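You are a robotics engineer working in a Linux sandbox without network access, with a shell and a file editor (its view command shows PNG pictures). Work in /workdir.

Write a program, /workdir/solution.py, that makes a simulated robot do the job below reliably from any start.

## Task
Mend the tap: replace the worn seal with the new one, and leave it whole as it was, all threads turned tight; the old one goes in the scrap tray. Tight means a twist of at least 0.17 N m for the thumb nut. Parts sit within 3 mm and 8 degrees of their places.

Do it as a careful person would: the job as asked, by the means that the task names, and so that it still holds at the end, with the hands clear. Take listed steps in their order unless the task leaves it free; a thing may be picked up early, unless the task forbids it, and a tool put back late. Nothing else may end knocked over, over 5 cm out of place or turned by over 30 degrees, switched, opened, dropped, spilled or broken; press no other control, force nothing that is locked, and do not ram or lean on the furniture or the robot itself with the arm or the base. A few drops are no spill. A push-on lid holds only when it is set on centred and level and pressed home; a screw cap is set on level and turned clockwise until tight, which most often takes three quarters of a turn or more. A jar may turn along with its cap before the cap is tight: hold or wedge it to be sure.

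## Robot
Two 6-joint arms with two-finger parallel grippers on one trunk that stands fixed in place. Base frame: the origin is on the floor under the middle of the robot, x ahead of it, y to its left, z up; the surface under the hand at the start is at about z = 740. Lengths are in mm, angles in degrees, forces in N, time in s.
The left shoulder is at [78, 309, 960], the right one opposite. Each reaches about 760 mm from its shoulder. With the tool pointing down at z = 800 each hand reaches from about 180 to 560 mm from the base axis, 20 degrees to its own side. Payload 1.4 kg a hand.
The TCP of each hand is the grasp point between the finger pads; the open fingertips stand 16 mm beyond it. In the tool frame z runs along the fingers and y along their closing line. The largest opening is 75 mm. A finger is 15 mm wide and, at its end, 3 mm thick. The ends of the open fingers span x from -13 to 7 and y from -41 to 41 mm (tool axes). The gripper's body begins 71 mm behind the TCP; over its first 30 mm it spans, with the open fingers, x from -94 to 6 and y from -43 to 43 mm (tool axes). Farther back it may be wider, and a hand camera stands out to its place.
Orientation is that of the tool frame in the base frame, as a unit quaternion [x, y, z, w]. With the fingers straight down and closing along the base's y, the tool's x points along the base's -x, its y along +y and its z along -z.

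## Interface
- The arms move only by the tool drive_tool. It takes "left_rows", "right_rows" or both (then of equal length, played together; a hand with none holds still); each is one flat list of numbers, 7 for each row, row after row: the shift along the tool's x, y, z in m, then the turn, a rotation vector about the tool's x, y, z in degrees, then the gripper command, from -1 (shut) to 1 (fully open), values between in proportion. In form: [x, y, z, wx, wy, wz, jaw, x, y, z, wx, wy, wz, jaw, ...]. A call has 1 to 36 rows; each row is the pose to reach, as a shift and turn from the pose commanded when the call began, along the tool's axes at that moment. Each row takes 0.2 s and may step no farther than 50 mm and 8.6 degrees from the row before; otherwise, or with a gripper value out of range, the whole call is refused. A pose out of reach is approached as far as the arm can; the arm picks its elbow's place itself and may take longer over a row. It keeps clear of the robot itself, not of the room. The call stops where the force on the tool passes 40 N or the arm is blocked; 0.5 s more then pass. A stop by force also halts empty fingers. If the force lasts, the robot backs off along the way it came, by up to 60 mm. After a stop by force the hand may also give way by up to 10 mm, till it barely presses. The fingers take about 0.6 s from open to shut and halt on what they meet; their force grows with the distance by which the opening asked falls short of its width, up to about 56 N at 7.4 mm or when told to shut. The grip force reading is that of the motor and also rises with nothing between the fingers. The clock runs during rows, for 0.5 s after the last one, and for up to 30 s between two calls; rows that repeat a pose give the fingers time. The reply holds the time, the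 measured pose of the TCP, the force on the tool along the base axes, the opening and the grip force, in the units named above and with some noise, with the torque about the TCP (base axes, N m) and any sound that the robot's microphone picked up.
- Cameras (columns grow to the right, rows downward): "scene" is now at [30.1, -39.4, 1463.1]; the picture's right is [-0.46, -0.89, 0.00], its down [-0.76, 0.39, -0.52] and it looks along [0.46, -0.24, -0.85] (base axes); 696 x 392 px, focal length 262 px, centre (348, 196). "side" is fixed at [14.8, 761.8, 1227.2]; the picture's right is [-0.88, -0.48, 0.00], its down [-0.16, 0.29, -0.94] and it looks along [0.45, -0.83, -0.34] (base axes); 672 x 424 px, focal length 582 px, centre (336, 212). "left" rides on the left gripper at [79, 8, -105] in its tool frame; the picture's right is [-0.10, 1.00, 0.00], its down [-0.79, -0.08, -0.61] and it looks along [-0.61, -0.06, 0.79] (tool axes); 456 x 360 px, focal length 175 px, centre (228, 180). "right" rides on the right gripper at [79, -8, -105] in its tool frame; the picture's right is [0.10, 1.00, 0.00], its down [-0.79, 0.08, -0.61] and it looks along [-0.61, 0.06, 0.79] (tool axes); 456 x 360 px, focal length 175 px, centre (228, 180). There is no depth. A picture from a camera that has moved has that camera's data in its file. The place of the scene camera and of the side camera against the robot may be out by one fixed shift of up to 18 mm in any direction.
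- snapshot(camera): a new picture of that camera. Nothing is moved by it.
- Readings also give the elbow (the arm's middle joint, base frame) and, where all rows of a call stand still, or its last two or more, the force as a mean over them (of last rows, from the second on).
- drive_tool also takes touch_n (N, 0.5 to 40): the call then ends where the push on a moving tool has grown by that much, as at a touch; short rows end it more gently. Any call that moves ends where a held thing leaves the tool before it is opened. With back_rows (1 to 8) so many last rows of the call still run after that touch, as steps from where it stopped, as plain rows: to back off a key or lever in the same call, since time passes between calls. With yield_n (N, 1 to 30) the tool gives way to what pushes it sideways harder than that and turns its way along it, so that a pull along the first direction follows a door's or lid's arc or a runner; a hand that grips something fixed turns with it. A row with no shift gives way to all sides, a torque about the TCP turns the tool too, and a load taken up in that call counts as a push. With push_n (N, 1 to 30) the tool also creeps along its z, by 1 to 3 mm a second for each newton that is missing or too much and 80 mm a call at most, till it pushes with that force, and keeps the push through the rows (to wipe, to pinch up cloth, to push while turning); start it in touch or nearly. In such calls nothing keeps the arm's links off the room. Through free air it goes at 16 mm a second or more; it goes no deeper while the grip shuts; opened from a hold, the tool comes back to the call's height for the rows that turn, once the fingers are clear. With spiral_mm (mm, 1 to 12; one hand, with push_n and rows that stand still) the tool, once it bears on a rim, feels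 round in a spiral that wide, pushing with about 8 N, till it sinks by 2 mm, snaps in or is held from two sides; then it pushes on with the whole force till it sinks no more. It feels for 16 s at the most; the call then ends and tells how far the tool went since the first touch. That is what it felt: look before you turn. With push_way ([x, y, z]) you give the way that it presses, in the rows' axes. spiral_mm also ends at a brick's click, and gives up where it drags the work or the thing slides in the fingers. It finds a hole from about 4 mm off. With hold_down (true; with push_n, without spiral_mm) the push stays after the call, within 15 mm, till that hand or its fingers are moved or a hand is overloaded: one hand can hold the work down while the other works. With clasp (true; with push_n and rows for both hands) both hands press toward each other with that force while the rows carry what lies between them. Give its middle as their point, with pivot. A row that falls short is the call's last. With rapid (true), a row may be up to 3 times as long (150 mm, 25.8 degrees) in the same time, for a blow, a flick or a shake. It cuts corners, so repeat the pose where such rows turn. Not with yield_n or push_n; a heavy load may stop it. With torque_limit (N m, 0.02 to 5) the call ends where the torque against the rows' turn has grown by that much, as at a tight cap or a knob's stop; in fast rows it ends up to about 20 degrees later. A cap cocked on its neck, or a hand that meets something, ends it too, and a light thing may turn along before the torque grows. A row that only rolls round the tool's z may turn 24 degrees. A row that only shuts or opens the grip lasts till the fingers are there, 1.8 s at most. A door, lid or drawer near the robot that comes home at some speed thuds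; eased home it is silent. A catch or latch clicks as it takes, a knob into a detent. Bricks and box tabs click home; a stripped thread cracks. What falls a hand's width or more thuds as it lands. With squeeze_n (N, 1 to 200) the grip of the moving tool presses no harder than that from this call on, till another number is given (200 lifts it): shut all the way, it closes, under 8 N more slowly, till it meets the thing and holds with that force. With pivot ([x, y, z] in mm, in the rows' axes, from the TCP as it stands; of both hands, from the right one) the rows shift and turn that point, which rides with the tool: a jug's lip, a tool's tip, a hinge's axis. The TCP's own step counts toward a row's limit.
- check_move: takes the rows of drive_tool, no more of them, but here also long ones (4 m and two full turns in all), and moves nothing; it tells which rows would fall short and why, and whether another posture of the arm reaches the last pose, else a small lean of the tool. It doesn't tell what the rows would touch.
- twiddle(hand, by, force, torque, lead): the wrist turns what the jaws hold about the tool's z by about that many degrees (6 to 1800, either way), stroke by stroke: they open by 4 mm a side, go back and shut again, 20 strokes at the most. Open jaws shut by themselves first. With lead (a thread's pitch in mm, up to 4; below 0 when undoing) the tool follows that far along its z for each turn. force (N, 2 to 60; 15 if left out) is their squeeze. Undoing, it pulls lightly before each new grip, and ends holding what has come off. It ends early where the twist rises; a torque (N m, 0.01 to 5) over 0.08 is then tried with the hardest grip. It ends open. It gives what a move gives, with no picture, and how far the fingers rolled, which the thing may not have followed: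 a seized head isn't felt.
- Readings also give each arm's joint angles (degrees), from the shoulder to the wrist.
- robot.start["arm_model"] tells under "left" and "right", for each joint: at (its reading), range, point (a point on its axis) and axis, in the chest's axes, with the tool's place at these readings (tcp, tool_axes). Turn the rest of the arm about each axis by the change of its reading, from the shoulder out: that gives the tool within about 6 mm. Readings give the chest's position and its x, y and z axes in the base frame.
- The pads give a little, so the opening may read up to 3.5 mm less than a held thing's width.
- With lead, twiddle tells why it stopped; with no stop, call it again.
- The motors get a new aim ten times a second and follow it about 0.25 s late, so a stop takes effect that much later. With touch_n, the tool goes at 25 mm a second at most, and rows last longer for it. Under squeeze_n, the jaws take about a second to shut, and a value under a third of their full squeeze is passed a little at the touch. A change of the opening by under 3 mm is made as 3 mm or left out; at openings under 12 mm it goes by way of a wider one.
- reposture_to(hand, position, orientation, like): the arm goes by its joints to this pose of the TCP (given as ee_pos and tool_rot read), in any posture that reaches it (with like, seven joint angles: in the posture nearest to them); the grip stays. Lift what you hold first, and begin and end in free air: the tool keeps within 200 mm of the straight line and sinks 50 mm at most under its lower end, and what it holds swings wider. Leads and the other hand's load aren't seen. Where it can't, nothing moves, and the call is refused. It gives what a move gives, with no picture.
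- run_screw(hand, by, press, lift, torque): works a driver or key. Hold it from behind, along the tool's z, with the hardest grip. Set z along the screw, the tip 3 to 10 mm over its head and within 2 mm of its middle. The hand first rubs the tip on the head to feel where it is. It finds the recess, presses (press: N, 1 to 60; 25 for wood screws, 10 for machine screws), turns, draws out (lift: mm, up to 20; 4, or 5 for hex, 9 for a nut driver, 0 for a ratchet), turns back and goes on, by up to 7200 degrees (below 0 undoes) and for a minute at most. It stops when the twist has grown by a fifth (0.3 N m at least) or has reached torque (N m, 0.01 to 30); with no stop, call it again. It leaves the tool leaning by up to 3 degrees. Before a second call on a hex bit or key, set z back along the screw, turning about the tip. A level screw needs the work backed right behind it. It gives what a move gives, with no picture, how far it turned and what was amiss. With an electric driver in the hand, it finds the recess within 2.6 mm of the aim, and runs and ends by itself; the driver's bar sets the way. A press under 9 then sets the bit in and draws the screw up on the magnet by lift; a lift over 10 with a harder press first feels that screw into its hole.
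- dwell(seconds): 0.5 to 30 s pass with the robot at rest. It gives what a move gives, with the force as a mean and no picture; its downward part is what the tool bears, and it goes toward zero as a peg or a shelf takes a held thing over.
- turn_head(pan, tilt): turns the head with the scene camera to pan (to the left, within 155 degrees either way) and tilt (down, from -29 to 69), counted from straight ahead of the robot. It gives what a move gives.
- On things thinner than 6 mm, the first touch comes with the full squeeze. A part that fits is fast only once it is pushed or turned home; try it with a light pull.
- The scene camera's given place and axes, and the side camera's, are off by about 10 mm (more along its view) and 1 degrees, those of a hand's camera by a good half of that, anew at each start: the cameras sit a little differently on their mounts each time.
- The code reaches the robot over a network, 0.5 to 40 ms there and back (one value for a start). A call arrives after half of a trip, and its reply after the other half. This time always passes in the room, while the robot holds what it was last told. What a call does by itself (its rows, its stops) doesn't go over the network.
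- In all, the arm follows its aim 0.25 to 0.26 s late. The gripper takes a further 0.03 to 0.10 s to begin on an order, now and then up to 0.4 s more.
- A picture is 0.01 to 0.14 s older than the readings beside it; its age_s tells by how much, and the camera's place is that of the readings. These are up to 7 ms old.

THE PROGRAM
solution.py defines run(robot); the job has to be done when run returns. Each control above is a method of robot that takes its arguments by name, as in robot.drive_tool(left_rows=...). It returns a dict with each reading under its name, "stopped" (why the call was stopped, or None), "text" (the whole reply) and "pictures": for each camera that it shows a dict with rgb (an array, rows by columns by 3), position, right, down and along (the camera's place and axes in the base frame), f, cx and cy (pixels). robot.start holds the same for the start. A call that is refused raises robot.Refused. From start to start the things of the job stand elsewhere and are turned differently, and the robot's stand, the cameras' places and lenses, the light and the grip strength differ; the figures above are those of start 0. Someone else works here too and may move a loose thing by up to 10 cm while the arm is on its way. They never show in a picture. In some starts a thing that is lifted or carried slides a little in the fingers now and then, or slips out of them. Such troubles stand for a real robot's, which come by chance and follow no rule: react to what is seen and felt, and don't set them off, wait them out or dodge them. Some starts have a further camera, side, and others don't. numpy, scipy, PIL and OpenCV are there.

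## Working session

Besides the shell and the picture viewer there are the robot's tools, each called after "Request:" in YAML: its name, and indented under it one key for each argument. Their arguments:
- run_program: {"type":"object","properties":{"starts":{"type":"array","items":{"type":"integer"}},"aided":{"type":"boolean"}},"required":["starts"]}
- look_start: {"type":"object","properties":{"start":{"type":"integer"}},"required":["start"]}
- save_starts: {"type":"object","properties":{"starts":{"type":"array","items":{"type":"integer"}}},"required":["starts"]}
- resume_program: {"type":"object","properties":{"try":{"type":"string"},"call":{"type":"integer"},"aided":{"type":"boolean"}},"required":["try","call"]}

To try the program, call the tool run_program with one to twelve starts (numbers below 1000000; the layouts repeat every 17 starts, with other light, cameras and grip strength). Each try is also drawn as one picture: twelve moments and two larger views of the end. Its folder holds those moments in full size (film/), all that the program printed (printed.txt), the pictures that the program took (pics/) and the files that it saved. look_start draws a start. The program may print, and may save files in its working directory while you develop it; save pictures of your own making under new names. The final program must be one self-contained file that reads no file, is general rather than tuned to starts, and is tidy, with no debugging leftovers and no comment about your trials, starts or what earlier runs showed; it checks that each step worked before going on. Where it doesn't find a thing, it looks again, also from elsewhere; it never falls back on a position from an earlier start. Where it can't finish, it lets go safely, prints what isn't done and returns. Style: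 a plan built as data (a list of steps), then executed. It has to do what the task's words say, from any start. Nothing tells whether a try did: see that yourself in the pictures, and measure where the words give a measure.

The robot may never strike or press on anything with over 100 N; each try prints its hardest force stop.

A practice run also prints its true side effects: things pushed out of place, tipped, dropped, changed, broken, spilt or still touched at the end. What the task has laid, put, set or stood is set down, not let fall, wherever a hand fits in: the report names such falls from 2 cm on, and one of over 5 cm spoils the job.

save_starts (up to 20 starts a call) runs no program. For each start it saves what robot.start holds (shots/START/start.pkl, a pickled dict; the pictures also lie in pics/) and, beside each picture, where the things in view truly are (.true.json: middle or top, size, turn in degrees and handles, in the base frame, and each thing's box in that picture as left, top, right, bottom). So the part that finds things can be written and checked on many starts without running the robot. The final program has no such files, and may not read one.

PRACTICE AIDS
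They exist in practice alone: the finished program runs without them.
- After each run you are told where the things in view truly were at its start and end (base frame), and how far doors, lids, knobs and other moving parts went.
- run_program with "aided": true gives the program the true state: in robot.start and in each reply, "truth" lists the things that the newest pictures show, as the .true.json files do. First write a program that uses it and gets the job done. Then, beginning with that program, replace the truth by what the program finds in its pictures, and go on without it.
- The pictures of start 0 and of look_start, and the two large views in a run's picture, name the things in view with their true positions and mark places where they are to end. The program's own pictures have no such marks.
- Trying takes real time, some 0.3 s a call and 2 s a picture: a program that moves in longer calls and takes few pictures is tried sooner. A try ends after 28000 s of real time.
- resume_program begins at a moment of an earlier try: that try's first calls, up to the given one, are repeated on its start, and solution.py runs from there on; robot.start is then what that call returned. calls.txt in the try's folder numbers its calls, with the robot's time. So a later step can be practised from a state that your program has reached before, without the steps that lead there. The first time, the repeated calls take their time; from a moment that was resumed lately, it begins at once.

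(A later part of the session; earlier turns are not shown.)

```bash
cd /workdir && cat src/d_arm.py src/e_rig.py
```

```text
# ---------------------------------------------------------------- arms

PLAY = np.array([0.18, 0.08, 0.03, 0.02, 0.07, 0.07])  # how far each link trails its motor's reading
FRICTION = np.array([0.32, 1.15, 0.75, 0.65, 0.6, 0.55]) + PLAY  # how far each link trails its command
SLIP = np.array([0.12, 0.16, 0.2, 0.2, 0.12, 0.15])  # how unevenly each joint comes to rest
STIFFNESS = np.array([80.0, 50, 100, 9.5, 8.5, 10])  # N m a radian
LAG = np.array([0, 0, 0, 0.6, 0.6, 0.6])  # by how many rows the wrist follows later than the arm
SHOULDER = np.eye(6)[1]
WIDEST = 75.0


class Arm:
    """One arm: its kinematics, and moves in the board's frame that lead each joint by its friction."""

    def __init__(self, rig, side, index):
        start = rig.robot.start
        model = start['arm_model'][side]
        chest = pose(start['chest position'], np.transpose(start['chest axes']))
        self.rig, self.robot, self.side = rig, rig.robot, side
        self.sign = 1 if side == 'left' else -1
        self.errors = slice(6 * index, 6 * index + 6)
        self.used = [i for i, (low, high) in enumerate(model['range']) if high > low]
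        self.zero = np.array(model['at'])[self.used]
        self.limits = np.array(model['range'])[self.used]
        self.pivots = apply(chest, np.array(model['point'])[self.used])
        axes = np.array(model['axis'])[self.used] @ chest[:3, :3].T
        self.axes = axes / norm(axes)[:, None]
        tool_axes = Rotation.from_matrix(np.transpose(model['tool_axes'])).as_matrix()
        self.home = chest @ pose(model['tcp'], tool_axes) @ PADS
        self.q, self.slack = np.array(start[side + '_joint angles'], float)[self.used], np.zeros(6)
        self.note(start)
        self.command = self.forward(self.q)[0]
        self.mount_read = inv(Picture(start['pictures'][side]).read) @ self.forward(self.q)[0]
        self.mount, self.mount_score = self.mount_read, 0.0
        self.trail = np.c_[np.zeros(6), FRICTION, np.ones(6)]  # each joint's sag, friction and give under load
        self.trail_spread = np.array([np.diag([0.4, 0.25 * f, 0.25]) ** 2 for f in FRICTION])
        self.way, self.turned = np.zeros(6), self.q
        self.load = 0.0
        self.jaw = WIDEST
        self.travel = np.zeros(6)

    # ---- kinematics in the base frame

    def forward(self, q):
        """The hand's pose at these joint angles, and its nudge for a degree of each joint."""
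        T, axes, pivots = np.eye(4), [], []
        for axis, pivot, angle in zip(self.axes, self.pivots, q - self.zero):
            axes.append(T[:3, :3] @ axis)
            pivots.append(apply(T, pivot))
            R = rot(axis * angle)
            T = T @ pose(pivot - R @ pivot, R)
        T = T @ self.home
        return T, np.c_[np.radians(np.cross(axes, T[:3, 3] - pivots)), axes].T

    def inverse(self, goal, q):
        """The joint angles near q that come nearest to the goal, and how far off they stay."""
        for _ in range(40):
            T, J = self.forward(q)
            miss = gap(goal, T)
            if norm(miss) < 0.02:
                break
            step = np.linalg.solve(J.T @ J + 1e-3 * np.eye(6), J.T @ miss)
            q = q + step * min(1, 15 / np.abs(step).max())
        return q, norm(miss)

    def read(self, motors):
        self.q = np.clip(self.q, motors - PLAY, motors + PLAY)
        self.slack = self.q - motors

    def note(self, reply):
        q = np.array(reply[self.side + '_joint angles'], float)[self.used]
        T, J = self.forward(q)
        tcp = (T @ inv(PADS))[:3, 3]
        fine = J[:3].T @ np.linalg.solve(J[:3] @ J[:3].T + 10 * np.eye(3), reply[self.side + '_ee_pos'] - tcp)
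        self.read(q + fine)
        self.opening = float(reply[self.side + '_opening'])
        self.force = np.array(reply[self.side + '_force'], float)
        self.torque = np.array(reply[self.side + '_torque'], float)

    # ---- poses in the board's frame

    @property
    def error(self):
        return self.rig.state[self.errors]

    def pose_at(self, q):
        return inv(self.rig.board) @ self.forward(q + self.error)[0]

    @property
    def pose(self):
        return self.pose_at(self.q)

    def joints(self, T, near=None):
        """The readings at which the hand truly is at T, or None."""
        near = np.array([-self.heading(T), 35, 80, 35, 90, 0]) if near is None else near + self.error
        q, miss = self.inverse(self.rig.board @ T, near)
        inside = (q > self.limits[:, 0] + 3) & (q < self.limits[:, 1] - 3)
        return q - self.error if miss < 0.02 and inside.all() and q[2] > 22 else None

    def must_reach(self, T, near):
        q = self.joints(T, near)
        if q is None:
            raise Trouble(f'the {self.side} hand cannot reach its goal')
        return q

    def reaches(self, *poses):
        """Whether the hand gets to all these poses with the elbow well bent."""
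        return all(q is not None and q[2] > 38 for q in map(self.joints, poses))

    def offset(self, T):
        return T[:2, 3] - apply(inv(self.rig.board), self.pivots[0])[:2]

    def heading(self, T):
        """The direction from the arm's base to a pose."""
        return np.degrees(np.arctan2(*self.offset(T)[::-1]))

    # ---- moves

    def burden(self, q, way):
        """For each joint, what its sag, its friction and its give are multiplied by."""
        levers = np.degrees(self.forward(q)[1][2]) / 1000
        strain = 1 + SHOULDER * 1.5 * (np.abs(levers) - 0.45)
        return np.c_[np.ones(6), way * strain, np.degrees(levers * self.load / STIFFNESS)]

    def drive(self, q, way):
        """The command that draws the joints to q, each coming this way."""
        return q + (self.burden(q, way) * self.trail).sum(1)

    def learn(self, command, moved):
        """Improve what is known of the joints from where they came to rest in free air, or stuck."""
        surprise = np.clip(command - self.drive(self.q, self.way), -1, 1)
        stuck = ~moved & (surprise * self.way > 0.2)
        self.trail_spread[stuck, 0, 0] += 0.3 * surprise[stuck] ** 2
        for j in np.flatnonzero(moved | stuck):
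            h, P = self.burden(self.q, self.way)[j], self.trail_spread[j]
            gain = P @ h / (h @ P @ h + SLIP[j] ** 2)
            self.trail[j] += gain * surprise[j]
            P -= np.outer(gain, h @ P)

    def send(self, commands, jaw=None, **options):
        """Set the fingers to an opening, then play joint commands as rows."""
        jaw = self.jaw if jaw is None else jaw
        pace = 3 if options.get('rapid') else 1
        poses = [self.command] * (jaw != self.jaw)
        poses += between([self.command] + [self.forward(q)[0] for q in commands], 46 * pace, 8.5 * pace)
        for first in range(0, len(poses), 36):
            frame, numbers = PADS @ inv(self.command), []
            for T in poses[first:first + 36]:
                step = frame @ T @ inv(PADS)
                numbers += [*(step[:3, 3] / 1000), *rotvec(step), 2 * jaw / WIDEST - 1]
            before = self.q
            reply = self.robot.drive_tool(**{self.side + '_rows': [float(x) for x in numbers]}, **options)
            self.note(reply)
            self.command, self.jaw = T, jaw
            self.travel += np.abs(self.q - before)
            self.trail_spread[:, 0, 0] += np.minimum(0.004 * norm(self.q - before), 0.25) ** 2
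            if reply['stopped']:
                self.way = np.zeros(6)
                self.command = self.forward(self.q - self.slack)[0]
                self.trail_spread[:, 0, 0] += 1
                raise Trouble(f"the {self.side} hand was stopped: {reply['stopped']}")

    def reset(self, T):
        """Go by the joints to a pose in the base frame; from then on the commanded pose is known."""
        tcp = T @ inv(PADS)
        like = np.zeros(7)
        like[self.used] = self.q
        self.note(self.robot.reposture_to(hand=self.side, position=tcp[:3, 3].tolist(), like=like.tolist(),
                                          orientation=Rotation.from_matrix(tcp[:3, :3]).as_quat().tolist()))
        self.command, self.way = T, np.zeros(6)

    def route(self, poses, step, turn, since):
        """Joint angles along straight lines through the poses."""
        path, q = [], since
        for T in between([self.pose_at(since), *poses], step, turn):
            q = self.must_reach(T, q)
            path.append(q)
        return path

    def lead(self, path, since):
        """The commands that draw the joints along a path against friction and lag, and then hold its end."""
        commands, at, around = [], since, [since, *path, path[-1]]
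        for last, q, coming in zip(around, path, around[2:]):
            moves = np.abs(q - at) > 0.15
            way = np.where(moves, np.sign(q - at), self.way)
            self.turned = np.where(way != self.way, at, self.turned)
            self.way, at = way, np.where(moves, q, at)
            commands.append(self.drive(q, way) + LAG * (coming - last) / 2)
        return commands + [self.drive(path[-1], self.way)]

    def follow(self, paths, jaw=None, free=True, **options):
        """Run along paths of joint angles, pausing after each; free tells that the hand ends in free air."""
        before, since, commands = self.q, self.q, []
        for path in paths:
            commands += self.lead(path, since)
            since = path[-1]
        self.send(commands + commands[-1:], jaw, **options)
        self.q = self.q - (self.way != 0) * (self.slack + self.way * PLAY)
        if free:
            self.learn(commands[-1], ((self.q - self.turned) * self.way > 0.4) & (np.abs(self.q - before) > 0.4))

    def move(self, *poses, step=25.0, turn=5.0, **options):
        """Move along straight lines through the poses."""
        self.follow(self.legs(poses, step, turn), **options)

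    def legs(self, poses, step, turn):
        paths = []
        for T in poses:
            paths.append(self.route([T], step, turn, paths[-1][-1] if paths else self.q))
        return paths

    def swung(self, T, rise):
        """Where the hand gets from T when the shoulder alone lifts it by rise."""
        q = self.must_reach(T, self.q)
        return self.pose_at(q + SHOULDER * rise / self.forward(q)[1][2, 1])

    def dip(self, depth):
        """Lower the hand by the shoulder alone, which keeps it on a known line."""
        self.way = SHOULDER.copy()
        fall = -SHOULDER * depth / self.forward(self.q)[1][2, 1]
        self.send([self.drive(self.q + share * fall, self.way) for share in (0.25, 0.5, 0.75, 1, 1)])

    def grip(self, jaw, **options):
        """Set the fingers while the joints rest in the middle of their friction."""
        self.way = np.zeros(6)
        self.send([self.drive(self.q, 0)])
        self.send([self.drive(self.q, 0)], jaw, **options)

    def settle(self, goal, within, height, yaw=2.0, point=(0, 0, 0), tries=6):
        """Bring a point of the hand to where it is at the goal, moving as few joints as will do."""
        scale = 1 / np.array([within, within, height, 1.2, 1.2, yaw])
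        offset = pose(point)
        urge = np.zeros(6)
        for _ in range(tries):
            miss = gap(goal @ offset, self.pose @ offset) * scale
            if max(norm(miss[:2]), abs(miss[2]), norm(miss[3:5]), abs(miss[5])) < 1:
                return True
            J = both(inv(self.rig.board)) @ self.forward(self.q + self.error)[1]
            J[:3] += np.radians(np.cross(J[3:].T, self.pose[:3, :3] @ offset[:3, 3])).T
            J *= scale[:, None]
            choices = [(norm(miss) ** 2, ())]
            for joints in map(list, itertools.chain(*(itertools.combinations(range(6), n) for n in range(1, 7)))):
                step = np.zeros(6)
                step[joints] = np.linalg.lstsq(J[:, joints], miss, rcond=None)[0]
                cost = norm(miss - J @ step) ** 2 + np.sum((J * SLIP)[:, joints] ** 2)
                choices.append((cost, tuple(step)))
            step = np.array(min(choices)[1])
            if not step.any():
                return True
            before, way = self.q, np.sign(step)
            urge = np.where(way == self.way, urge, 0)
            self.way, self.turned = way, before
            command = self.drive(self.q + step + way * urge, way)
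            self.send([command] * 3)
            moved = (self.q - before) * way
            self.learn(command, moved > 0.25)
            urge = np.where((way != 0) & (moved < 0.08), urge + 0.2, 0)
        return False


# ---------------------------------------------------------------- what is known

@dataclass
class Kind:
    """How a sort of thing looks and how it is taken."""
    solids: list
    size: float  # its footprint in square mm
    turns: int  # after how many degrees it looks the same again; 0 if it is round
    tint: str = None  # the colour of its top
    point: tuple = (0, 0, 0)  # the point of it that comes between the pads
    pad: tuple = (0, 0, 0)  # the point of the hand that comes there
    floor: float = 0  # how far the fingertips stay above its underside
    sides: tuple = None  # the only headings from which it can be taken
    width: float = 0
    gape: float = 0
    squeeze: float = 200
    weight: float = 0
    play: float = 0.6  # how far off its middle it may sit in the tap
    sink: float = 2.5  # how far past its entry it goes without a push
    push: float = 8  # the force with which it is pressed home
    parking: tuple = (-80, 130)  # where it is best put aside, on the left half of the board

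    @property
    def height(self):
        return max(solid.corners[:, 2].max() for solid in self.solids)

    def hold(self, yaw, tilt):
        """The hand's pose in the thing's frame."""
        hand = hand_pose(self.point, yaw, tilt) @ inv(pose(self.pad))
        lowest = apply(hand @ inv(PADS), [(x, 0, FINGERTIP) for x in FINGER[0][1:3]])[:, 2].min()
        return raised(hand, max(0, self.floor - lowest))


SEAL_GRIP = dict(pad=(1.7, 0, 7), floor=5.2, width=36, gape=52, squeeze=45, play=0, sink=-1.5, push=30)
KINDS = {
    'stand': Kind(STAND, 16500, 180),
    'tray': Kind(TRAY, 9000, 180),
    'nut': Kind(NUT, 450, 0, None, (0, 0, 11), floor=2.5, width=24, gape=42, squeeze=45, weight=0.4, parking=(-90, 175)),
    'flange': Kind(FLANGE, 5000, 180, None, (0, 0, 38), width=18, gape=42, weight=3.0, parking=(75, 140)),
    'body': Kind(BODY, 3200, 360, None, (-5.5, 0, 18), sides=(90, -90), width=58, gape=WIDEST, weight=3.6, parking=(0, 145)),
    'new seal': Kind(SEAL, 750, 0, 'white', **SEAL_GRIP),
    'worn seal': Kind(SEAL, 750, 0, 'brass', **SEAL_GRIP),
}


class Part:
    """A loose thing. Its place is its pose in the frame of its holder: a hand, a part or (None) the board.

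    home is its pose in the whole tap, entry the height at which it meets the studs or its seat.
    """

    def __init__(self, name, kind, place, holder=None, home=None, entry=None):
        self.name, self.kind, self.solids = name, KINDS[kind], KINDS[kind].solids
        self.place, self.holder, self.home, self.entry = place, holder, home, entry

    @property
    def pose(self):
        return self.place if self.holder is None else self.holder.pose @ self.place

    @property
    def gripped(self):
        return isinstance(self.holder, Arm) and self.holder.opening > self.kind.width - 8

    def put(self, T, holder):
        self.place, self.holder = T if holder is None else inv(holder.pose) @ T, holder


class Rig:
    """The arms, the parts, and a Kalman filter over the joints' reading errors, the board and the stand."""

    BOARD_AT, STAND_AT = slice(12, 16), slice(16, 19)

    def __init__(self, robot):
        self.robot = robot
        self.state = np.zeros(19)
        self.spread = np.diag(np.square(np.r_[np.tile([1.0, 2, 3, 3, 2, 2], 2), 12, 12, 10, 2, 1, 1, 0.5]))
        self.arms = self.left, self.right = Arm(self, 'left', 0), Arm(self, 'right', 1)
        self.stand = Part('stand', 'stand', np.eye(4))
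        self.tray = Part('tray', 'tray', None)
        parts = [self.stand, self.tray, Part('new seal', 'new seal', None, None, flat(0, 0, 46), 48.5)]
        parts += [Part(name, kind, home, self.stand, home, entry) for name, kind, home, entry in [
            ('worn seal', 'worn seal', flat(0, 0, 46), 48.5), ('body', 'body', flat(0, 0, 50), STUD_TOP),
            ('flange', 'flange', flat(0, 0, 84), STUD_TOP), ('left nut', 'nut', flat(*STUDS[0], 93), STUD_TOP),
            ('right nut', 'nut', flat(*STUDS[1], 93), STUD_TOP)]]
        self.parts = {part.name: part for part in parts}

    def believe(self, state):
        self.state = state
        x, y, yaw = state[self.STAND_AT]
        self.stand.place = flat(x, y, 0, yaw)

    @property
    def board(self):
        return flat(*self.state[self.BOARD_AT])

    def view(self, arm):
        """The board's pose in the frame of a hand's camera."""
        return arm.mount @ inv(arm.pose)

    def others(self, *but):
        return [part for part in self.parts.values() if part not in but and part.place is not None]

    def things(self, view, *but):
        """What may hide something in a picture."""
        return ([(part.solids, view @ part.pose) for part in self.others(*but)]
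                + [(fingers(arm.opening), view @ arm.pose) for arm in self.arms])

    def snapshot(self, camera):
        return Picture(self.robot.snapshot(camera=camera)['pictures'][camera])

    def sight(self, pic, arm, part):
        """Correct the filter by the edges of the stand or (None) of the board."""
        def expected():
            return self.view(arm) if part is None else self.view(arm) @ part.pose

        guess, state, J = expected(), self.state, np.zeros((6, 19))
        for i in [*range(19)[arm.errors], *range(12, 19)]:
            self.believe(state + 0.01 * np.eye(19)[i])
            J[:, i] = gap(expected(), guess) / 0.01
        self.believe(state)
        spread = J @ self.spread @ J.T + np.diag([0.01] * 3 + [0.001] * 3)
        fit = best_fit(pic, BOARD if part is None else part.solids, guess, spread, self.things(self.view(arm), part))
        if fit.score > 0.5:
            kalman = self.spread @ J.T @ np.linalg.inv(spread)
            for _ in range(3):
                self.believe(self.state + kalman @ gap(fit.T, expected()))
            after = np.linalg.inv(np.linalg.inv(spread) + 0.3 * fit.gain)
            self.spread = self.spread - kalman @ (spread - after) @ kalman.T
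        return fit

    def look(self, arm):
        """Take a picture with a hand's camera and learn from it where the hand truly is."""
        pic = self.snapshot(arm.side)
        arm.read(arm.inverse(pic.read @ arm.mount_read, arm.q)[0])
        drift = np.minimum(0.03 * arm.travel, 0.8) + 0.1 * np.minimum(arm.travel + 0.5, 1.2)
        arm.travel = np.zeros(6)
        state, spread, trials = self.state, self.spread, []
        for doubt, shove, cost in (0, 0.1, 0), (0.7, 0.1, 0.02), (0.7, 5, 0.06):
            self.believe(state)
            self.spread = spread.copy()
            self.spread[arm.errors, arm.errors] += np.diag((doubt + drift) ** 2)
            self.spread[self.STAND_AT, self.STAND_AT] += np.diag([1, 1, 0.25]) * shove ** 2
            fits = [self.sight(pic, arm, part) for part in (None, self.stand)]
            score = sum(fit.score * fit.count for fit in fits) / max(sum(fit.count for fit in fits), 1)
            trials.append((score - cost, self.state, self.spread, fits))
            if score > 0.82:
                break
        pic.score, state, self.spread, pic.fits = max(trials, key=lambda trial: trial[0])
        self.believe(state)
        return pic

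    def calibrate(self, arm, pic):
        """Find where the wide open fingers are in the camera's frame; gives the score."""
        spread = spread_of([3, 3, 3, 0.4, 0.4, 0.4], np.eye(3))
        shifts = itertools.product((0, -8, 8), (0, -6, 6), (0, -10, 10))
        fits = [Fit(pic, fingers(WIDEST), pose(shift) @ arm.mount_read, spread) for shift in shifts]
        best = max(fits, key=lambda fit: fit.score)
        best = Fit(pic, fingers(WIDEST), pose(best.T[:3, 3], arm.mount_read[:3, :3]), spread)
        if best.score > arm.mount_score - 0.05:
            arm.mount, arm.mount_score = best.T, best.score
            arm.travel += 10
        return best.score

    def locate(self, part, pic, view, guess, spread, method=best_fit):
        """Fit a part near a guess with this covariance, both in the board's frame; gives its pose and the score."""
        others = self.things(view, part, self.tray if part.holder is self.tray else None)
        fit = method(pic, part.solids, view @ guess, both(view) @ spread @ both(view).T, others)
        T = inv(view) @ fit.T
        return T, fit.score * min(fit.count / 20, 1)

    def patches(self, pic, view, *but):
        """Where the board is seen covered by something that is not known: the middle and the area of each patch."""
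        grid = np.stack(np.mgrid[-126:127:3, -345:346:3, 0:1], -1)[:, :, 0].astype(float)
        P = apply(view, grid.reshape(-1, 3))
        seen = pic.shows(P)
        seen[seen] = unhidden(P[seen], self.things(view, *but), 1 + 1.5 * norm(view[:3, 3]) / pic.focal)
        if seen.sum() < 500:
            return []
        green = greenness(pic.sample(pic.project(P).reshape(*grid.shape[:2], 2)))
        seen = seen.reshape(green.shape)
        count, labels = cv2.connectedComponents(np.uint8(seen & (green < 0.5 * np.median(green[seen]))))
        return [(grid[labels == k].mean(0), 9 * (labels == k).sum()) for k in range(1, count)]

    def search(self, part, pic, view):
        """Look all over the board for a part; gives its likeliest pose and the score."""
        kind, eye = part.kind, inv(view)[:3, 3]
        riders = [other for other in self.others() if other.holder is part]
        best = None, 0.0
        for middle, area in self.patches(pic, view, part, *riders):
            if 0.3 * kind.size < area < 12 * kind.size:
                x, y, _ = middle + (eye - middle) * 0.4 * min(kind.height, 30) / eye[2]
                doubt = 0.12 * np.sqrt(area) + 2
                spread = np.diag(np.square([doubt, doubt, 1, 0.2, 0.2, 12 if kind.turns else 0.01]))
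                for yaw in range(0, kind.turns or 1, 30):
                    T, score = self.locate(part, pic, view, flat(x, y, 0, yaw), spread, Fit)
                    if score > best[1] and tinted(pic, part, view @ T):
                        best = T, score
        return best


def greenness(rgb):
    return np.log((np.maximum(rgb[..., 1], 0) + 6) / (np.maximum(rgb[..., 0], 0) + 6))


def tinted(pic, part, T):
    """Whether the top of a round part at T in the camera's frame has its colour."""
    if part.kind.tint is None:
        return True
    ring = np.c_[disc(0.38 * part.kind.width), np.full(32, part.kind.height)]
    red, green, blue = np.median(pic.sample(pic.project(apply(T, ring))[None])[0], 0)
    return (red > 1.35 * blue) == (part.kind.tint == 'brass') and red > 0.75 * green and red > 35
```

```bash
cd /workdir && cat src/f_hands.py
```

```text
# ---------------------------------------------------------------- taking and putting

CARRY = 118.0  # the height at which a part clears the studs
SWINGS = np.array([0, 15, -15, 30, -30, 45, -45, 60, -60, 75, -75])


class Lost(Trouble):
    """A part is not where it was believed to be."""

    def __init__(self, part):
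        super().__init__(f'the {part.name} is not where it was')
        self.part = part


class Hands(Rig):
    """Finding, taking, carrying and setting down."""

    # ---- finding

    def resting(self, arm):
        return hand_pose((290, arm.sign * 380, 970), 0, 10)

    def rest(self, arm):
        self.travel(arm, inv(self.board) @ self.resting(arm))

    def overview(self, pan=0, tilt=50):
        """A picture of the head camera, and the board's pose in that camera's frame."""
        self.robot.turn_head(pan=pan, tilt=tilt)
        pic = self.snapshot('scene')
        rows, columns = np.nonzero((greenness(pic.image) > 0.25) & (pic.image[..., 1] > 1.1 * pic.image[..., 2]))
        rays = pic.ray(np.c_[columns, rows]) @ pic.read[:3, :3].T
        P = pic.read[:2, 3] + rays[:, :2] * (BENCH - pic.read[2, 3]) / np.minimum(rays[:, 2:], -0.01)
        P = P[(P[:, 0] > 100) & (norm(P) < 1000)]
        if len(P) < 3000:
            raise Trouble('the board is not in sight')
        P = P[(np.abs(P - np.median(P, 0)) < (220, 520)).all(1)]
        view = inv(pic.read) @ flat(*np.percentile(P, (1, 99), 0).mean(0), BENCH)
        fit = Fit(pic, BOARD, view, spread_of([20, 30, 12, 1, 1, 3], view))
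        if fit.score < 0.5:
            raise Trouble('the board is not recognised')
        return pic, fit.T

    def find(self, part, pic, view):
        """Look in a picture for a part that stands on the board; gives whether it is there."""
        T, score = self.search(part, pic, view)
        if score < 0.58:
            return False
        yaw = wrapped(2 * yaw_of(T)) / 2 if part.kind.turns == 180 else yaw_of(T)
        part.put(flat(*T[:2, 3], 0, yaw), None)
        if part is self.stand:
            self.state[self.STAND_AT] = *T[:2, 3], yaw
            self.spread[self.STAND_AT] = self.spread[:, self.STAND_AT] = 0
            self.spread[self.STAND_AT, self.STAND_AT] = np.diag([4, 2, 1])
        return True

    def find_fallen(self, part, pic, view):
        """Look whether a part has fallen into its place in the tap, or into the tray."""
        if part.home is None:
            return False
        for holder, place, doubt in (self.stand, part.home, (0.5, 0.5, 4)), (self.tray, flat(0, 0, TRAY_FLOOR), (12, 15, 1)):
            part.holder, part.place = holder, place
            T, score = self.locate(part, pic, view, part.pose, np.diag(np.square([*doubt, 0.2, 0.2, 0.2])))
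            if score > 0.75:
                part.put(flat(*T[:3, 3], yaw_of(T)), holder)
                return True
        part.holder = part.place = None
        return False

    def seek(self, part):
        """Look for a part everywhere: with the head, then with each hand from several places."""
        for arm in self.arms:
            self.rest(arm)
        if self.find(part, *self.overview()):
            return
        for arm in self.arms:
            for x, y, yaw in ((-60, 110, -30), (-70, 190, 0), (-70, 270, 0), (-90, 40, 0)):
                hand = hand_pose((x, arm.sign * y, 170), arm.sign * yaw, 15)
                if arm.reaches(hand) and self.load_of(arm) is None:
                    self.travel(arm, hand, WIDEST)
                    pic = self.look(arm)
                    if self.find(part, pic, self.view(arm)) or self.find_fallen(part, pic, self.view(arm)):
                        return
            self.rest(arm)
        raise Trouble(f'the {part.name} is nowhere to be seen')

    def observe(self, part, arm, doubt):
        """Look at a part that is not in the hand; gives how far it is from where it was believed to be."""
        pic, before = self.look(arm), part.pose
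        if pic.score < 0.45:
            raise Lost(self.stand)
        doubt, height = (0.3 + part.kind.play, 1.5) if part.holder is self.stand else (doubt, 0.5)
        spread = np.diag(np.square([doubt, doubt, height, 0.2, 0.2, doubt if part.kind.turns else 0.01]))
        T, score = self.locate(part, pic, self.view(arm), before, spread)
        if score >= (0.55 if part.holder is None else 0.4):
            part.put(flat(*T[:3, 3], yaw_of(T)), part.holder)
        elif part.holder is not self.stand and not self.find(part, pic, self.view(arm)):
            raise Lost(part)
        return norm(gap(part.pose, before)[[0, 1, 5]])

    def inspect(self, part, z=None):
        """See how a part lies in the fingers; z is the height of its underside, where it rests on something."""
        arm = part.holder
        self.check_hold(part)
        pic, fits = self.look(arm), []
        for doubt, cost in (0.3 if z is None else 1.5, 0), (2.5, 0.05), (6.0, 0.1):
            spread = spread_of([doubt, 0.6, doubt, 0.6, 1.5 * doubt + 0.3, 0.6], arm.pose)
            spread[5, 5] += doubt ** 2 if part.kind.turns else 0
            lever = np.eye(6)
            lever[:3, 3:] = np.radians(np.cross(np.eye(3), part.pose[:3, 3] - arm.pose[:3, 3])).T
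            spread, guess = lever @ spread @ lever.T, part.pose
            if z is not None:
                gain = spread[2] / (spread[2, 2] + 0.1)
                guess, spread = nudge(guess, gain * (z - guess[2, 3])), spread - np.outer(gain, spread[2])
            T, score = self.locate(part, pic, self.view(arm), guess, spread)
            fits.append((score - cost, T))
            if score > 0.8:
                break
        score, T = max(fits, key=lambda fit: fit[0])
        if score > 0.55:
            part.put(T, arm)

    def check_hold(self, part):
        if not part.gripped:
            raise Lost(part)

    # ---- planning

    def holds(self, part, goals, tilts):
        """The ways to take a part where it is, the easiest first: an arm, and its hand's pose in the part's frame."""
        T, kind, options = part.pose, part.kind, []
        relief, cloud = Relief(self.others(part), 6), hand_cloud(kind.gape)
        for arm in filter(goals.get, goals):
            ahead, far = arm.heading(T) - yaw_of(T), max(norm(arm.offset(T)), norm(arm.offset(goals[arm][0])))
            for yaw, tilt in itertools.product(kind.sides or ahead + SWINGS, tilts):
                effort = abs(tilt - 20) / 10 + abs(wrapped(yaw - ahead)) / 40 + far / 40
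                options.append((effort, arm, kind.hold(yaw, tilt)))
        for _, arm, hold in sorted(options, key=lambda option: option[0]):
            if self.workable(arm, T, hold, relief, cloud):
                yield arm, hold

    def workable(self, arm, T, hold, relief, cloud, swing=100):
        """Whether the open hand has room round a part at T, and reaches it there and high above it."""
        hand = T @ hold
        return (abs(wrapped(yaw_of(hand) - arm.heading(hand))) < swing and relief.room(apply(hand, cloud)) > 0.5
                and arm.reaches(hand, raised(hand, CARRY - T[2, 3])))

    def spots(self, part, near):
        """Free places on the board for a part, the best first."""
        points = np.vstack([solid.points[::4] for solid in part.solids])
        tight, wide = (Relief(self.others(part), margin) for margin in (18, 40))
        options = []
        for x, y in itertools.product(range(-90, 91, 15), range(-315, 316, 15)):
            for yaw in (0, 90, -90) if part.kind.turns else (0,):
                P = apply(flat(x, y, 0, yaw), points)
                if (np.abs(P[:, :2]) < (112, 332)).all() and not tight.under(P).any():
                    crowding = 120 * np.mean(wide.under(P) > 0)
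                    options.append((norm(np.subtract((x, y), near)) + crowding + abs(yaw) / 3, (x, y, 0, yaw)))
        return [flat(*spot) for _, spot in sorted(options)]

    def fitting(self, part, arm, hold, goals, relief, swing=100, yaws=None):
        """The first of the goals at which a part in this hold can be put; a round part is turned to suit the hand."""
        cloud = hand_cloud(part.kind.gape)
        for goal in goals:
            turns = np.array(yaws or arm.heading(goal) + SWINGS) - yaw_of(goal @ hold)
            for turn in [0] if part.kind.turns else turns:
                if self.workable(arm, goal @ flat(0, 0, 0, turn), hold, relief, cloud, swing):
                    return goal @ flat(0, 0, 0, turn)
        return None

    def plan(self, part, goals, tilts=range(10, 41, 5), yaws=None, ignore=None):
        """An arm, a hold and a goal for moving a part, or None; goals holds the poses to choose from for each arm."""
        relief = Relief(self.others(part, ignore), 6)
        holds = list(itertools.islice(self.holds(part, goals, tilts), 40))
        for swing, (arm, hold) in itertools.product((65, 100), holds):
            goal = self.fitting(part, arm, hold, goals[arm], relief, swing, yaws)
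            if goal is not None:
                return arm, hold, goal
        return None

    # ---- moving

    def load_of(self, arm):
        return next((part for part in self.parts.values() if part.holder is arm), None)

    def travel(self, arm, goal, jaw=None):
        """Go up, across and down to a pose, high enough to clear all that stands on the board."""
        start, load = arm.pose, self.load_of(arm)
        if norm(gap(goal, start)) < 15 and jaw is None:
            return arm.move(goal, step=8)
        cloud = np.vstack([hand_cloud(max(arm.opening, jaw or 0))]
                          + [apply(load.place, solid.points) for solid in (load.solids if load else [])])
        aside = hand_pose((-90, arm.sign * 150, 0), -20 * arm.sign, 25)
        for margin, vias in itertools.product((12, 6), ([], [aside])):
            relief = Relief(self.others(load), margin)
            for z in np.arange(min(start[2, 3], goal[2, 3]), 240, 10):
                way = [raised(T, max(0, z - T[2, 3])) for T in (start, *vias, goal)]
                if all(relief.room(apply(T, cloud)) > 0.7 * margin for T in [way[0], *between(way, 10, 5)]):
                    try:
                        arm.legs([*way, goal], 25, 10)
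                    except Trouble:
                        break
                    if z > start[2, 3] + 1:
                        arm.move(way[0], step=15)
                    return arm.move(*way[1:], *[goal][:int(z > goal[2, 3] + 1)], jaw=jaw)
        raise Trouble(f'the {arm.side} hand finds no free way')

    def call_up(self, arm):
        """Send the other hand out of the way."""
        other = self.right if arm is self.left else self.left
        if norm(gap(self.board @ other.pose, self.resting(other))[:3]) > 50:
            self.rest(other)

    def take(self, part, arm, hold):
        """Take hold of a part and lift it free; gives False, with nothing touched, if it is found to have moved."""
        kind = part.kind
        self.call_up(arm)
        self.travel(arm, raised(part.pose @ hold, kind.height - hold[2, 3] + 28), kind.gape)
        if self.observe(part, arm, 6) > 15:
            return False
        arm.move(raised(part.pose @ hold, kind.height - hold[2, 3] + 14), step=10)
        if self.observe(part, arm, 2) > 8:
            return False
        arm.settle(raised(part.pose @ hold, kind.height - hold[2, 3] + 14), 2.5, 3)
        arm.move(raised(part.pose @ hold, 4), step=6, free=False)
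        if self.observe(part, arm, 2) > 8:
            return False
        arm.settle(arm.swung(part.pose @ hold, 4), 1.0, 1.5)
        arm.settle(part.pose @ hold, 1.5, 0.9, tries=3)
        arm.grip(0, squeeze_n=kind.squeeze)
        if abs(arm.opening - kind.width + 2) > 5:
            raise Trouble(f'the fingers missed the {part.name}')
        mounted, z = part.holder is self.stand, part.pose[2, 3]
        part.put(part.pose, arm)
        part.place[1, 3] -= apply(part.place, kind.point)[1]
        self.inspect(part, z)
        self.lift(part, part.entry + 10 if mounted else z + 20)
        return True

    def lift(self, part, z):
        """Draw a held part straight up to a height, pulling harder while it stays."""
        arm = part.holder
        goal = raised(arm.pose, z - part.pose[2, 3])
        for pull in (0, 2, 4, 7, 10):
            arm.load = part.kind.weight + pull
            arm.move(goal, step=4, free=False)
            self.check_hold(part)
            if part.pose[2, 3] > z - 7:
                arm.load = part.kind.weight
                return arm.move(raised(goal, 4), step=4)
        raise Trouble(f'the {part.name} does not come free')

    def release(self, part, holder, z):
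        """Let go of a part that rests at the height z, and rise off it."""
        arm, T = part.holder, part.pose
        arm.load = 0.0
        arm.grip(part.kind.gape)
        part.put(flat(*T[:2, 3], z, yaw_of(T)), holder)
        arm.move(raised(arm.pose, z + part.kind.height + 18 - arm.pose[2, 3]), step=8)

    def set_down(self, part, goal, holder=None):
        """Carry a held part to a level pose, lower it till it rests and let go."""
        arm = part.holder
        self.inspect(part)
        self.travel(arm, raised(goal, 20) @ inv(part.place))
        self.inspect(part)
        arm.move(raised(goal, 5) @ inv(part.place), step=5, free=False)
        arm.load = 0.0
        arm.move(raised(goal, -2.5) @ inv(part.place), step=2.5, free=False)
        self.check_hold(part)
        self.release(part, holder, goal[2, 3])
        self.observe(part, arm, 4)

    def withdraw(self, arm):
        """Raise a hand clear of the work, with the part that it holds if that is free."""
        part = self.load_of(arm)
        if part is not None:
            try:
                self.check_hold(part)
                return self.lift(part, max(CARRY, part.pose[2, 3]))
            except Lost:
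                part.holder = part.place = None
            except Trouble:
                self.release(part, self.stand, part.pose[2, 3])
        arm.load = 0.0
        if arm.jaw == 0 and arm.opening > 5:
            arm.grip(min(arm.opening + 12, WIDEST))
        if arm.pose[2, 3] < 150:
            arm.move(raised(arm.pose, 160 - arm.pose[2, 3]), step=10)
```

```bash
cd /workdir && cat src/g_job.py
```

```text
# ---------------------------------------------------------------- the job

BENCH = 752.0  # about the height of the board's top, which is then measured
TRAY_FLOOR = 4.0
PITCH = 1.0
THREAD_START = 99.2  # the height at which a nut begins to grip its thread
NUT_GAPE = 34.0
TWIST = 0.33  # N m; the 0.17 that is asked, and room for the joints' friction in the reading


class Thread:
    """Turning a nut on its stud, a quarter turn at a stroke, with the hand of that side."""

    def __init__(self, rig, nut):
        self.rig, self.nut = rig, nut
        self.arm = rig.left if nut.home[1, 3] > 0 else rig.right
        self.low, self.high = (-75, 15) if self.arm is rig.left else (-15, 75)
        self.yaw = self.tilt = self.hold = None
        self.bend = np.zeros(6)  # how the joints' reading errors change for each degree of a stroke
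        self.idle = []  # the twist read while the nut runs freely

    @property
    def height(self):
        return self.nut.place[2, 3]

    def choose_tilt(self):
        """Lean the hand as little as its reach allows."""
        for self.tilt in range(20, 46, 2):
            self.hold = self.nut.kind.hold(0, self.tilt)
            if self.arm.reaches(*(self.hand(yaw, z) for yaw in np.linspace(self.low, self.high, 3) for z in (93, 125))):
                return
        raise Trouble(f'the {self.nut.name} is out of reach')

    def hand(self, yaw, z=None):
        """The hand's pose on the nut, when that is at height z."""
        return self.rig.stand.pose @ flat(*self.nut.home[:2, 3], self.height if z is None else z, yaw) @ self.hold

    def measure(self, doubt=0.7):
        """Look where the hand is, and how high the nut is on its stud."""
        rig, nut = self.rig, self.nut
        pic = rig.look(self.arm)
        if pic.score < 0.45:
            raise Lost(rig.stand)
        spread = np.diag(np.square([0.3, 0.3, doubt, 0.1, 0.1, 0.01]))
        T, score = rig.locate(nut, pic, rig.view(self.arm), nut.pose, spread)
        if score > 0.5:
            nut.place = flat(*nut.home[:2, 3], T[2, 3])

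    def centre(self, yaw):
        """Turn the open fingers to a yaw and bring them evenly round the nut."""
        if yaw != self.yaw:
            self.turn(yaw, NUT_GAPE)
        self.measure()
        self.arm.settle(self.hand(yaw), 1.5, 1.5, 4)

    def approach(self, first, last):
        """Bring the open fingers round the nut, and learn the arm's errors along a stroke."""
        self.choose_tilt()
        self.yaw = last
        self.rig.call_up(self.arm)
        self.rig.travel(self.arm, raised(self.hand(last), 28), NUT_GAPE)
        self.measure(2.0)
        self.arm.settle(raised(self.hand(last), 22), 2.0, 4)
        self.arm.move(self.hand(last), step=6, free=False)
        self.centre(last)
        error = self.arm.error.copy()
        self.centre(first)
        self.bend = (self.arm.error - error) / (first - last)

    def turn(self, yaw, jaw, **options):
        """Set the fingers, then turn the hand about the stud to a yaw; shut fingers aim a little low."""
        arm, path = self.arm, [self.arm.q]
        for step in np.linspace(self.yaw, yaw, int(abs(yaw - self.yaw) / 11.3) + 2)[1:]:
            q = arm.must_reach(raised(self.hand(step), -1.0 * (jaw == 0)), path[-1])
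            path.append(q - self.bend * (step - self.yaw))
        arm.follow([path[1:]], jaw, free=jaw > 0, rapid=True, **options)
        self.rig.state[arm.errors] += self.bend * (yaw - self.yaw)
        self.yaw = yaw

    def stroke(self, first, last, squeeze):
        """Turn the nut, taking a new grip unless the hand is at the first yaw."""
        if self.yaw != first:
            self.turn(first, NUT_GAPE)
            self.arm.settle(self.hand(first), 2.2, 1.8, 6, tries=3)
        self.turn(last, 0, squeeze_n=squeeze)
        if self.arm.opening < self.nut.kind.width - 6:
            raise Lost(self.nut)
        self.nut.place[2, 3] = np.clip(self.height + PITCH * (last - first) / 360, self.nut.home[2, 3], THREAD_START)

    def pull(self):
        """Pull lightly at the nut; gives whether it came off."""
        arm, before = self.arm, self.arm.pose
        for arm.load in (0.4, 2.5, 5.0):
            arm.move(raised(before, 14), step=5, free=False)
            if gap(arm.pose, before)[2] > 8:
                self.nut.put(arm.pose @ inv(before) @ self.nut.pose, arm)
                arm.load = self.nut.kind.weight
                return True
        arm.load = 0.0
        arm.move(raised(before, -1), step=5, free=False)
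        return False

    def undo(self):
        """Turn the nut off; it ends in the fingers."""
        self.approach(self.low, self.high)
        for count in range(1, 45):
            self.stroke(self.low, self.high, 200)
            lifted = gap(self.arm.pose, self.hand(self.high))[2] > 3.5
            if (lifted or self.height > THREAD_START - 0.1) and self.pull():
                return
            if count % 7 == 0:
                self.centre(self.low)
        raise Trouble(f'the {self.nut.name} does not come off')

    def start(self):
        """Give a held nut, which has just been set on its stud, its first turn."""
        nut, arm = self.nut, self.arm
        hold = inv(nut.place)
        self.hold, self.yaw = flat(0, 0, 0, -yaw_of(hold)) @ hold, self.high
        arm.load = 0.0
        nut.place, nut.holder = flat(*nut.home[:2, 3], THREAD_START), self.rig.stand
        self.stroke(self.high, self.low, nut.kind.squeeze)
        self.hold = nut.kind.hold(0, self.tilt)
        self.centre(self.high)

    def run_down(self):
        """Run the nut down with a light grip, which slips once it is seated."""
        for count in range(1, 50):
            self.stroke(self.high, self.low, 25)
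            self.idle.append(self.arm.torque[2])
            if count % 7 == 0 or self.height < self.nut.home[2, 3] + 0.1:
                self.centre(self.high)
                if self.height < self.nut.home[2, 3] + 0.5 or self.idle[-1] > np.median(self.idle) + 0.15:
                    return
        raise Trouble(f'the {self.nut.name} does not run down')

    def tighten(self):
        """Turn the nut with the hardest grip, a little at a time, till the twist is there."""
        for _ in range(10):
            for yaw in np.arange(self.high - 7.5, self.low - 1, -7.5):
                self.turn(yaw, 0, squeeze_n=200)
                if self.arm.torque[2] > np.median(self.idle) + TWIST:
                    return
            self.centre(self.high)
        raise Trouble(f'the {self.nut.name} does not get tight')

    def leave(self):
        """Let go, check that the nut is down on the flange, and rise off it."""
        self.arm.grip(NUT_GAPE)
        self.measure()
        self.arm.move(raised(self.arm.pose, 35), step=8)
        if self.height > self.nut.home[2, 3] + 2:
            raise Trouble(f'the {self.nut.name} is not down on the flange')


class Mender(Hands):
    """The steps of the job. Each may be begun again after trouble, and goes on from what is known by then."""

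    def __init__(self, robot):
        super().__init__(robot)
        self.threads = {part: Thread(self, part) for part in self.parts.values() if part.kind is KINDS['nut']}

    def survey(self, _):
        for arm in self.arms:
            arm.reset(self.resting(arm))
        pic, view = self.overview()
        board = pic.read @ view
        self.state[self.BOARD_AT] = *board[:3, 3], yaw_of(board)
        if not self.find(self.stand, pic, view):
            raise Trouble('the tap is not in sight')
        unseen = [part for part in (self.tray, self.parts['new seal']) if not self.find(part, pic, view)]
        for arm in (self.right, self.left):
            self.call_up(arm)
            for place in (-100, arm.sign * 190, 100), (-75, arm.sign * 160, 50):
                arm.move(hand_pose(place, 0, 10), step=30, turn=8)
                self.calibrate(arm, self.snapshot(arm.side))
                self.look(arm)
        for part in unseen:
            self.seek(part)

    def parking(self, part):
        x, y = part.kind.parking
        return {arm: self.spots(part, (x, y * arm.sign))[:25] for arm in self.arms}

    def put_aside(self, part):
        """Set a held part on a free place of the board."""
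        arm = part.holder
        goal = self.fitting(part, arm, inv(part.place), self.parking(part)[arm], Relief(self.others(part), 6, -6))
        if goal is None:
            raise Trouble(f'there is no room for the {part.name}')
        self.set_down(part, goal)

    def fetch(self, part, goals, **options):
        """Take a part in such a way that it can be put at one of the goals; gives that goal, or None."""
        for _ in range(4):
            plan = self.plan(part, goals(), **options)
            if plan is None:
                return None
            if self.take(part, *plan[:2]):
                return plan[2]
        raise Lost(part)

    def bring(self, part, goals, **options):
        """Fetch a part for its goal; where no hand can do that, it is first put where one can."""
        goal = self.fetch(part, goals, **options)
        if goal is None:
            place, holder, stops = part.place, part.holder, []
            for spot in self.spots(part, (-80, -self.board[1, 3]))[:60:3]:
                part.put(spot, None)
                stops += [spot] * (len(stops) < 5 and self.plan(part, goals(), **options) is not None)
            part.place, part.holder = place, holder
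            stop = self.fetch(part, lambda: dict.fromkeys(self.arms, stops))
            if stop is not None:
                self.set_down(part, stop)
                goal = self.fetch(part, goals, **options)
        if goal is None:
            raise Trouble(f'the {part.name} is out of reach')
        return goal

    def insert(self, part, goal):
        """Set a held part on the studs or its seat, turned as at the goal; gives the hand's pose for each height."""
        arm, turns = part.holder, part.kind.turns or 1
        yaw = turns * round(yaw_of(inv(self.stand.pose) @ goal) / turns)

        def hand(z, shift=(0, 0)):
            return self.stand.pose @ flat(*(part.home[:2, 3] + shift), z, yaw) @ inv(part.place)

        self.inspect(part)
        self.travel(arm, hand(part.entry + 14))
        for attempt in range(10):
            shift = 0.4 * attempt ** 0.7 * np.array([np.cos(2.4 * attempt), np.sin(2.4 * attempt)])
            for _ in range(3):
                self.inspect(part)
                before = arm.pose
                aim = arm.swung(hand(part.entry, shift), 4)
                aimed = arm.settle(aim, 0.7, 2.0, 0.6 if part.kind.turns else 4, part.place[:3, 3])
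                if aimed and norm(gap(arm.pose, before)[:3]) < 4:
                    break
            arm.dip(part.pose[2, 3] - part.entry + 6)
            self.inspect(part)
            if part.pose[2, 3] < part.entry - part.kind.sink:
                return hand
            arm.move(arm.swung(arm.pose, 6), step=4, free=False)
        raise Trouble(f'the {part.name} does not go on')

    def seated(self, part):
        return part.holder is self.stand and part.place[2, 3] < part.home[2, 3] + 1.3 + 2.5 * part.kind.play

    # ---- the steps

    def unscrew(self, nut):
        if nut.holder is self.stand:
            self.threads[nut].undo()
            self.put_aside(nut)

    def take_off(self, part):
        if part.holder is self.stand:
            goal = self.fetch(part, lambda: self.parking(part))
            if goal is None:
                raise Trouble(f'there is no room for the {part.name}')
            self.set_down(part, goal)

    def scrap(self, part):
        if part.holder is not self.tray:
            goal = self.bring(part, lambda: dict.fromkeys(self.arms, [raised(self.tray.pose, TRAY_FLOOR)]),
                              tilts=range(10, 31, 5), ignore=self.tray)
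            arm, goal = part.holder, inv(self.tray.pose) @ goal
            self.travel(arm, raised(self.tray.pose @ goal, 45) @ inv(part.place))
            self.observe(self.tray, arm, 5)
            self.set_down(part, self.tray.pose @ goal, self.tray)

    def mount(self, part):
        if self.seated(part):
            return
        homes = [part.home @ flat(0, 0, 0, yaw) for yaw in range(0, 360, part.kind.turns or 360)]
        goal = self.bring(part, lambda: dict.fromkeys(self.arms, [self.stand.pose @ home for home in homes]))
        arm = part.holder
        hand, home = self.insert(part, goal), part.home[2, 3]
        arm.move(hand(home + 2), step=3, free=False)
        for arm.load in np.arange(0, -1.4 * part.kind.push, -3.0):
            arm.move(hand(home - 2), step=2, free=False)
            if arm.force[2] > part.kind.push:
                break
        self.check_hold(part)
        if part.pose[2, 3] > home + 8:
            raise Trouble(f'the {part.name} jams')
        part.put(hand(home) @ part.place, arm)
        self.release(part, self.stand, home + 0.7)
        self.observe(part, arm, 1)
        if not self.seated(part):
            raise Trouble(f'the {part.name} does not go home')

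    def screw(self, nut):
        thread = self.threads[nut]
        if nut.holder is self.stand:
            thread.approach(thread.high, thread.low)
        else:
            thread.choose_tilt()
            goal = self.bring(nut, lambda: {thread.arm: [self.stand.pose @ nut.home]}, tilts=[thread.tilt],
                              yaws=[yaw_of(self.stand.pose) + thread.high], ignore=self.parts['flange'])
            self.insert(nut, goal)
            thread.start()
        thread.run_down()
        thread.tighten()
        thread.leave()

    def stand_clear(self, _):
        for arm in self.arms:
            self.rest(arm)

    # ---- trouble

    def recover(self, trouble):
        """Get both hands clear and empty, and find again what has been lost."""
        missing = {trouble.part} if isinstance(trouble, Lost) else set()
        for arm in self.arms:
            self.withdraw(arm)
        for part in self.parts.values():
            if part in missing or part.place is None:
                self.seek(part)
        for part in filter(None, map(self.load_of, self.arms)):
            self.put_aside(part)

    def attempt(self, action, name):
        """Do a step of the plan, beginning it again after trouble."""
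        trouble = None
        for _ in range(5):
            try:
                if trouble:
                    self.recover(trouble)
                return getattr(self, action)(self.parts.get(name))
            except (Trouble, self.robot.Refused) as caught:
                trouble = caught
                print(f'{action} {name}: {trouble}')
        raise trouble


PLAN = [
    ('survey', None),
    ('unscrew', 'left nut'),
    ('unscrew', 'right nut'),
    ('take_off', 'flange'),
    ('take_off', 'body'),
    ('scrap', 'worn seal'),
    ('mount', 'new seal'),
    ('mount', 'body'),
    ('mount', 'flange'),
    ('screw', 'left nut'),
    ('screw', 'right nut'),
    ('stand_clear', None),
]


def run(robot):
    mender = Mender(robot)
    for action, name in PLAN:
        mender.attempt(action, name)
```

```bash
cd /workdir && cat dev/ed.py dev/sum.sh dev/moved.py dev/blob.sh; cat dev/zoom.py dev/show.py; ls runs; ls runs/022_start44; cp -r src src_022
```

```text
def sub(path, old, new, count=1):
    s = open(path).read()
    assert s.count(old) >= 1, (path, old)
    open(path, 'w').write(s.replace(old, new, count))
def block(path, start, end, new):
    s = open(path).read()
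    a = s.index(start); b = s.index(end, a + 1) if end else len(s)
    open(path, 'w').write(s[:a] + new + s[b:])
A, B, C, D, E, F, G = ('/workdir/src/' + n + '.py' for n in ('a_geo', 'b_shapes', 'c_vision', 'd_arm', 'e_rig', 'f_hands', 'g_job'))
H = '/workdir/dev/hooks.py'
#!/bin/bash
# sum.sh NNN : troubles, dips and times per start
for d in /workdir/runs/$1_start*; do echo "== $(basename $d) $(grep END $d/printed.txt | cut -c1-40) dips: $(awk '/=====/{if(n)printf "%d ",n; n=0} /DIP/{n++} END{if(n)printf "%d",n}' $d/printed.txt)"; grep -n -E "TEXT [0-9]+ [^s]|^(survey|unscrew|take_off|scrap|mount|screw|stand_clear|check|Not done|\w*Error|Trouble|Lost)" $d/printed.txt | cut -c1-${2:-130} | head -${3:-9}; done
# moved.py NNN : parts believed to rest on the board whose true place differs by over 12 mm
from load import *
TRUE = {'left nut': 'thumb nut', 'right nut': 'thumb nut', 'flange': 'nozzle flange', 'body': 'valve body', 'stand': 'tap stand', 'tray': 'scrap tray'}
MID = {'body': (-5.5, -16, 17), 'flange': (0, 0, 29), 'stand': (0, 0, 52), 'tray': (0, 0, 14)}
for f in sorted(glob.glob(f'/workdir/runs/{sys.argv[1]}_*/log.pkl')):
    log = pickle.load(open(f, 'rb')); b = None; last = {}; told = set()
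    for i, e in enumerate(log):
        tr = e['truth'] or []
        b = next((np.array(t['centre']) + (0, 0, 6) for t in tr if t['name'] == 'green parts board'), b)
        for k, T in e['parts'].items():
            c = [t for t in tr if t['name'] == TRUE.get(k, k)]
            if not c or b is None or T[2, 3] > 5 or ('nut' in k and len(c) < 2): continue
            t = min(c, key=lambda t: norm(np.array(t['centre']) - b - apply(T, MID.get(k, (0, 0, 7)))))
            d = np.array(t['centre']) - b - apply(T, MID.get(k, (0, 0, 7)))
            if norm(d) > 12 and k not in told: told.add(k); print(f.split('/')[3], k, 'look', i, 'n', e['n'], e['tag'], 'by', d.round(0), 'tilt', t['tilt'], 'last right at', last.get(k))
            if norm(d) < 12: last[k] = (i, e['n'], e['tag']); told.discard(k)
#!/bin/bash
# blob.sh runs/NNN/ck_x.pkl -> dev/blob.py
echo "BLOB = '$(base64 -w0 $1)'" > /workdir/dev/blob.py
python3 -c "import pickle;print('call', pickle.load(open('$1','rb'))['n'])"
# zoom.py run cols px halfwidth_mm x,y,z overlay idx...
from load import *
def zoom(e, P, half, px, es=(), label=''):
    pic = topic(e); C = apply(e['view'], P); uv = pic.project(C); r = half * pic.focal / C[2]; k = px / (2 * r)
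    M = np.array([[-k, 0, px / 2 + k * uv[0]], [0, -k, px / 2 + k * uv[1]]])
    im = cv2.warpAffine(pic.rgb, M, (px, px), flags=cv2.INTER_CUBIC)
    for ed, col in zip(es, [(255, 0, 255), (0, 255, 255), (255, 255, 0), (255, 128, 0), (0, 0, 255)] * 3):
        for u in ed['uv']:
            x, y = np.rint(M @ np.r_[u, 1]).astype(int)
            if 0 <= x < px and 0 <= y < px: im[y:y + 2, x:x + 2] = col
    cv2.putText(im, label, (4, 14), cv2.FONT_HERSHEY_SIMPLEX, 0.5, (255, 255, 0), 1)
    return im
if __name__ == '__main__':
    log = getlog(sys.argv[1]); cols, px, half = map(int, sys.argv[2:5]); ov = int(sys.argv[6])
    def at(e): return e['parts'][sys.argv[5]][:3, 3] + (0, 0, 8) if sys.argv[5] in e['parts'] else np.array(sys.argv[5].split(','), float)
    grid([zoom(e, at(e), half, px, overlay(e) if ov else [], f"{i} n{e['n']} {e['tag']}") for i in map(int, sys.argv[7:]) for e in [log[i]]], cols)
# show.py run cols scale crop overlay(0/1) idx...
from load import *
log = getlog(sys.argv[1]); cols = int(sys.argv[2]); scale = int(sys.argv[3]); crop = tuple(map(int, sys.argv[4].split(','))); ov = int(sys.argv[5])
if len(sys.argv) == 6: print([(i, e['n'], e['tag']) for i, e in enumerate(log)])
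else: grid([draw(topic(e), overlay(e) if ov else [], scale, crop, f"{i} n{e['n']} {e['tag']}", flip=e['side'] != 'scene') for i in map(int, sys.argv[6:]) for e in [log[i]]], cols)
002_start0
003_start16
004_start10
005_start10
006_start10
007_start11
008_start16
009_start16
010_start3
010_start7
011_start0
011_start9
012_start0
013_start0
014_start0
015_start0
016_start0
016_start1
016_start9
017_start2
017_start3
018_start10
018_start2
018_start3
018_start4
018_start5
018_start7
019_start3
019_start9
020_start17
020_start18
020_start20
020_start24
020_start25
020_start26
020_start28
020_start33
021_start24
022_start34
022_start35
022_start36
022_start37
022_start38
022_start41
022_start42
022_start43
022_start44
022_start45
022_start46
022_start50
calls.txt
ck_0.pkl
ck_1.pkl
ck_10.pkl
ck_2.pkl
ck_3.pkl
ck_4.pkl
ck_5.pkl
ck_6.pkl
ck_7.pkl
ck_8.pkl
ck_9.pkl
film
film.png
log.pkl
pics
printed.txt
raw.pkl
solution.py
```

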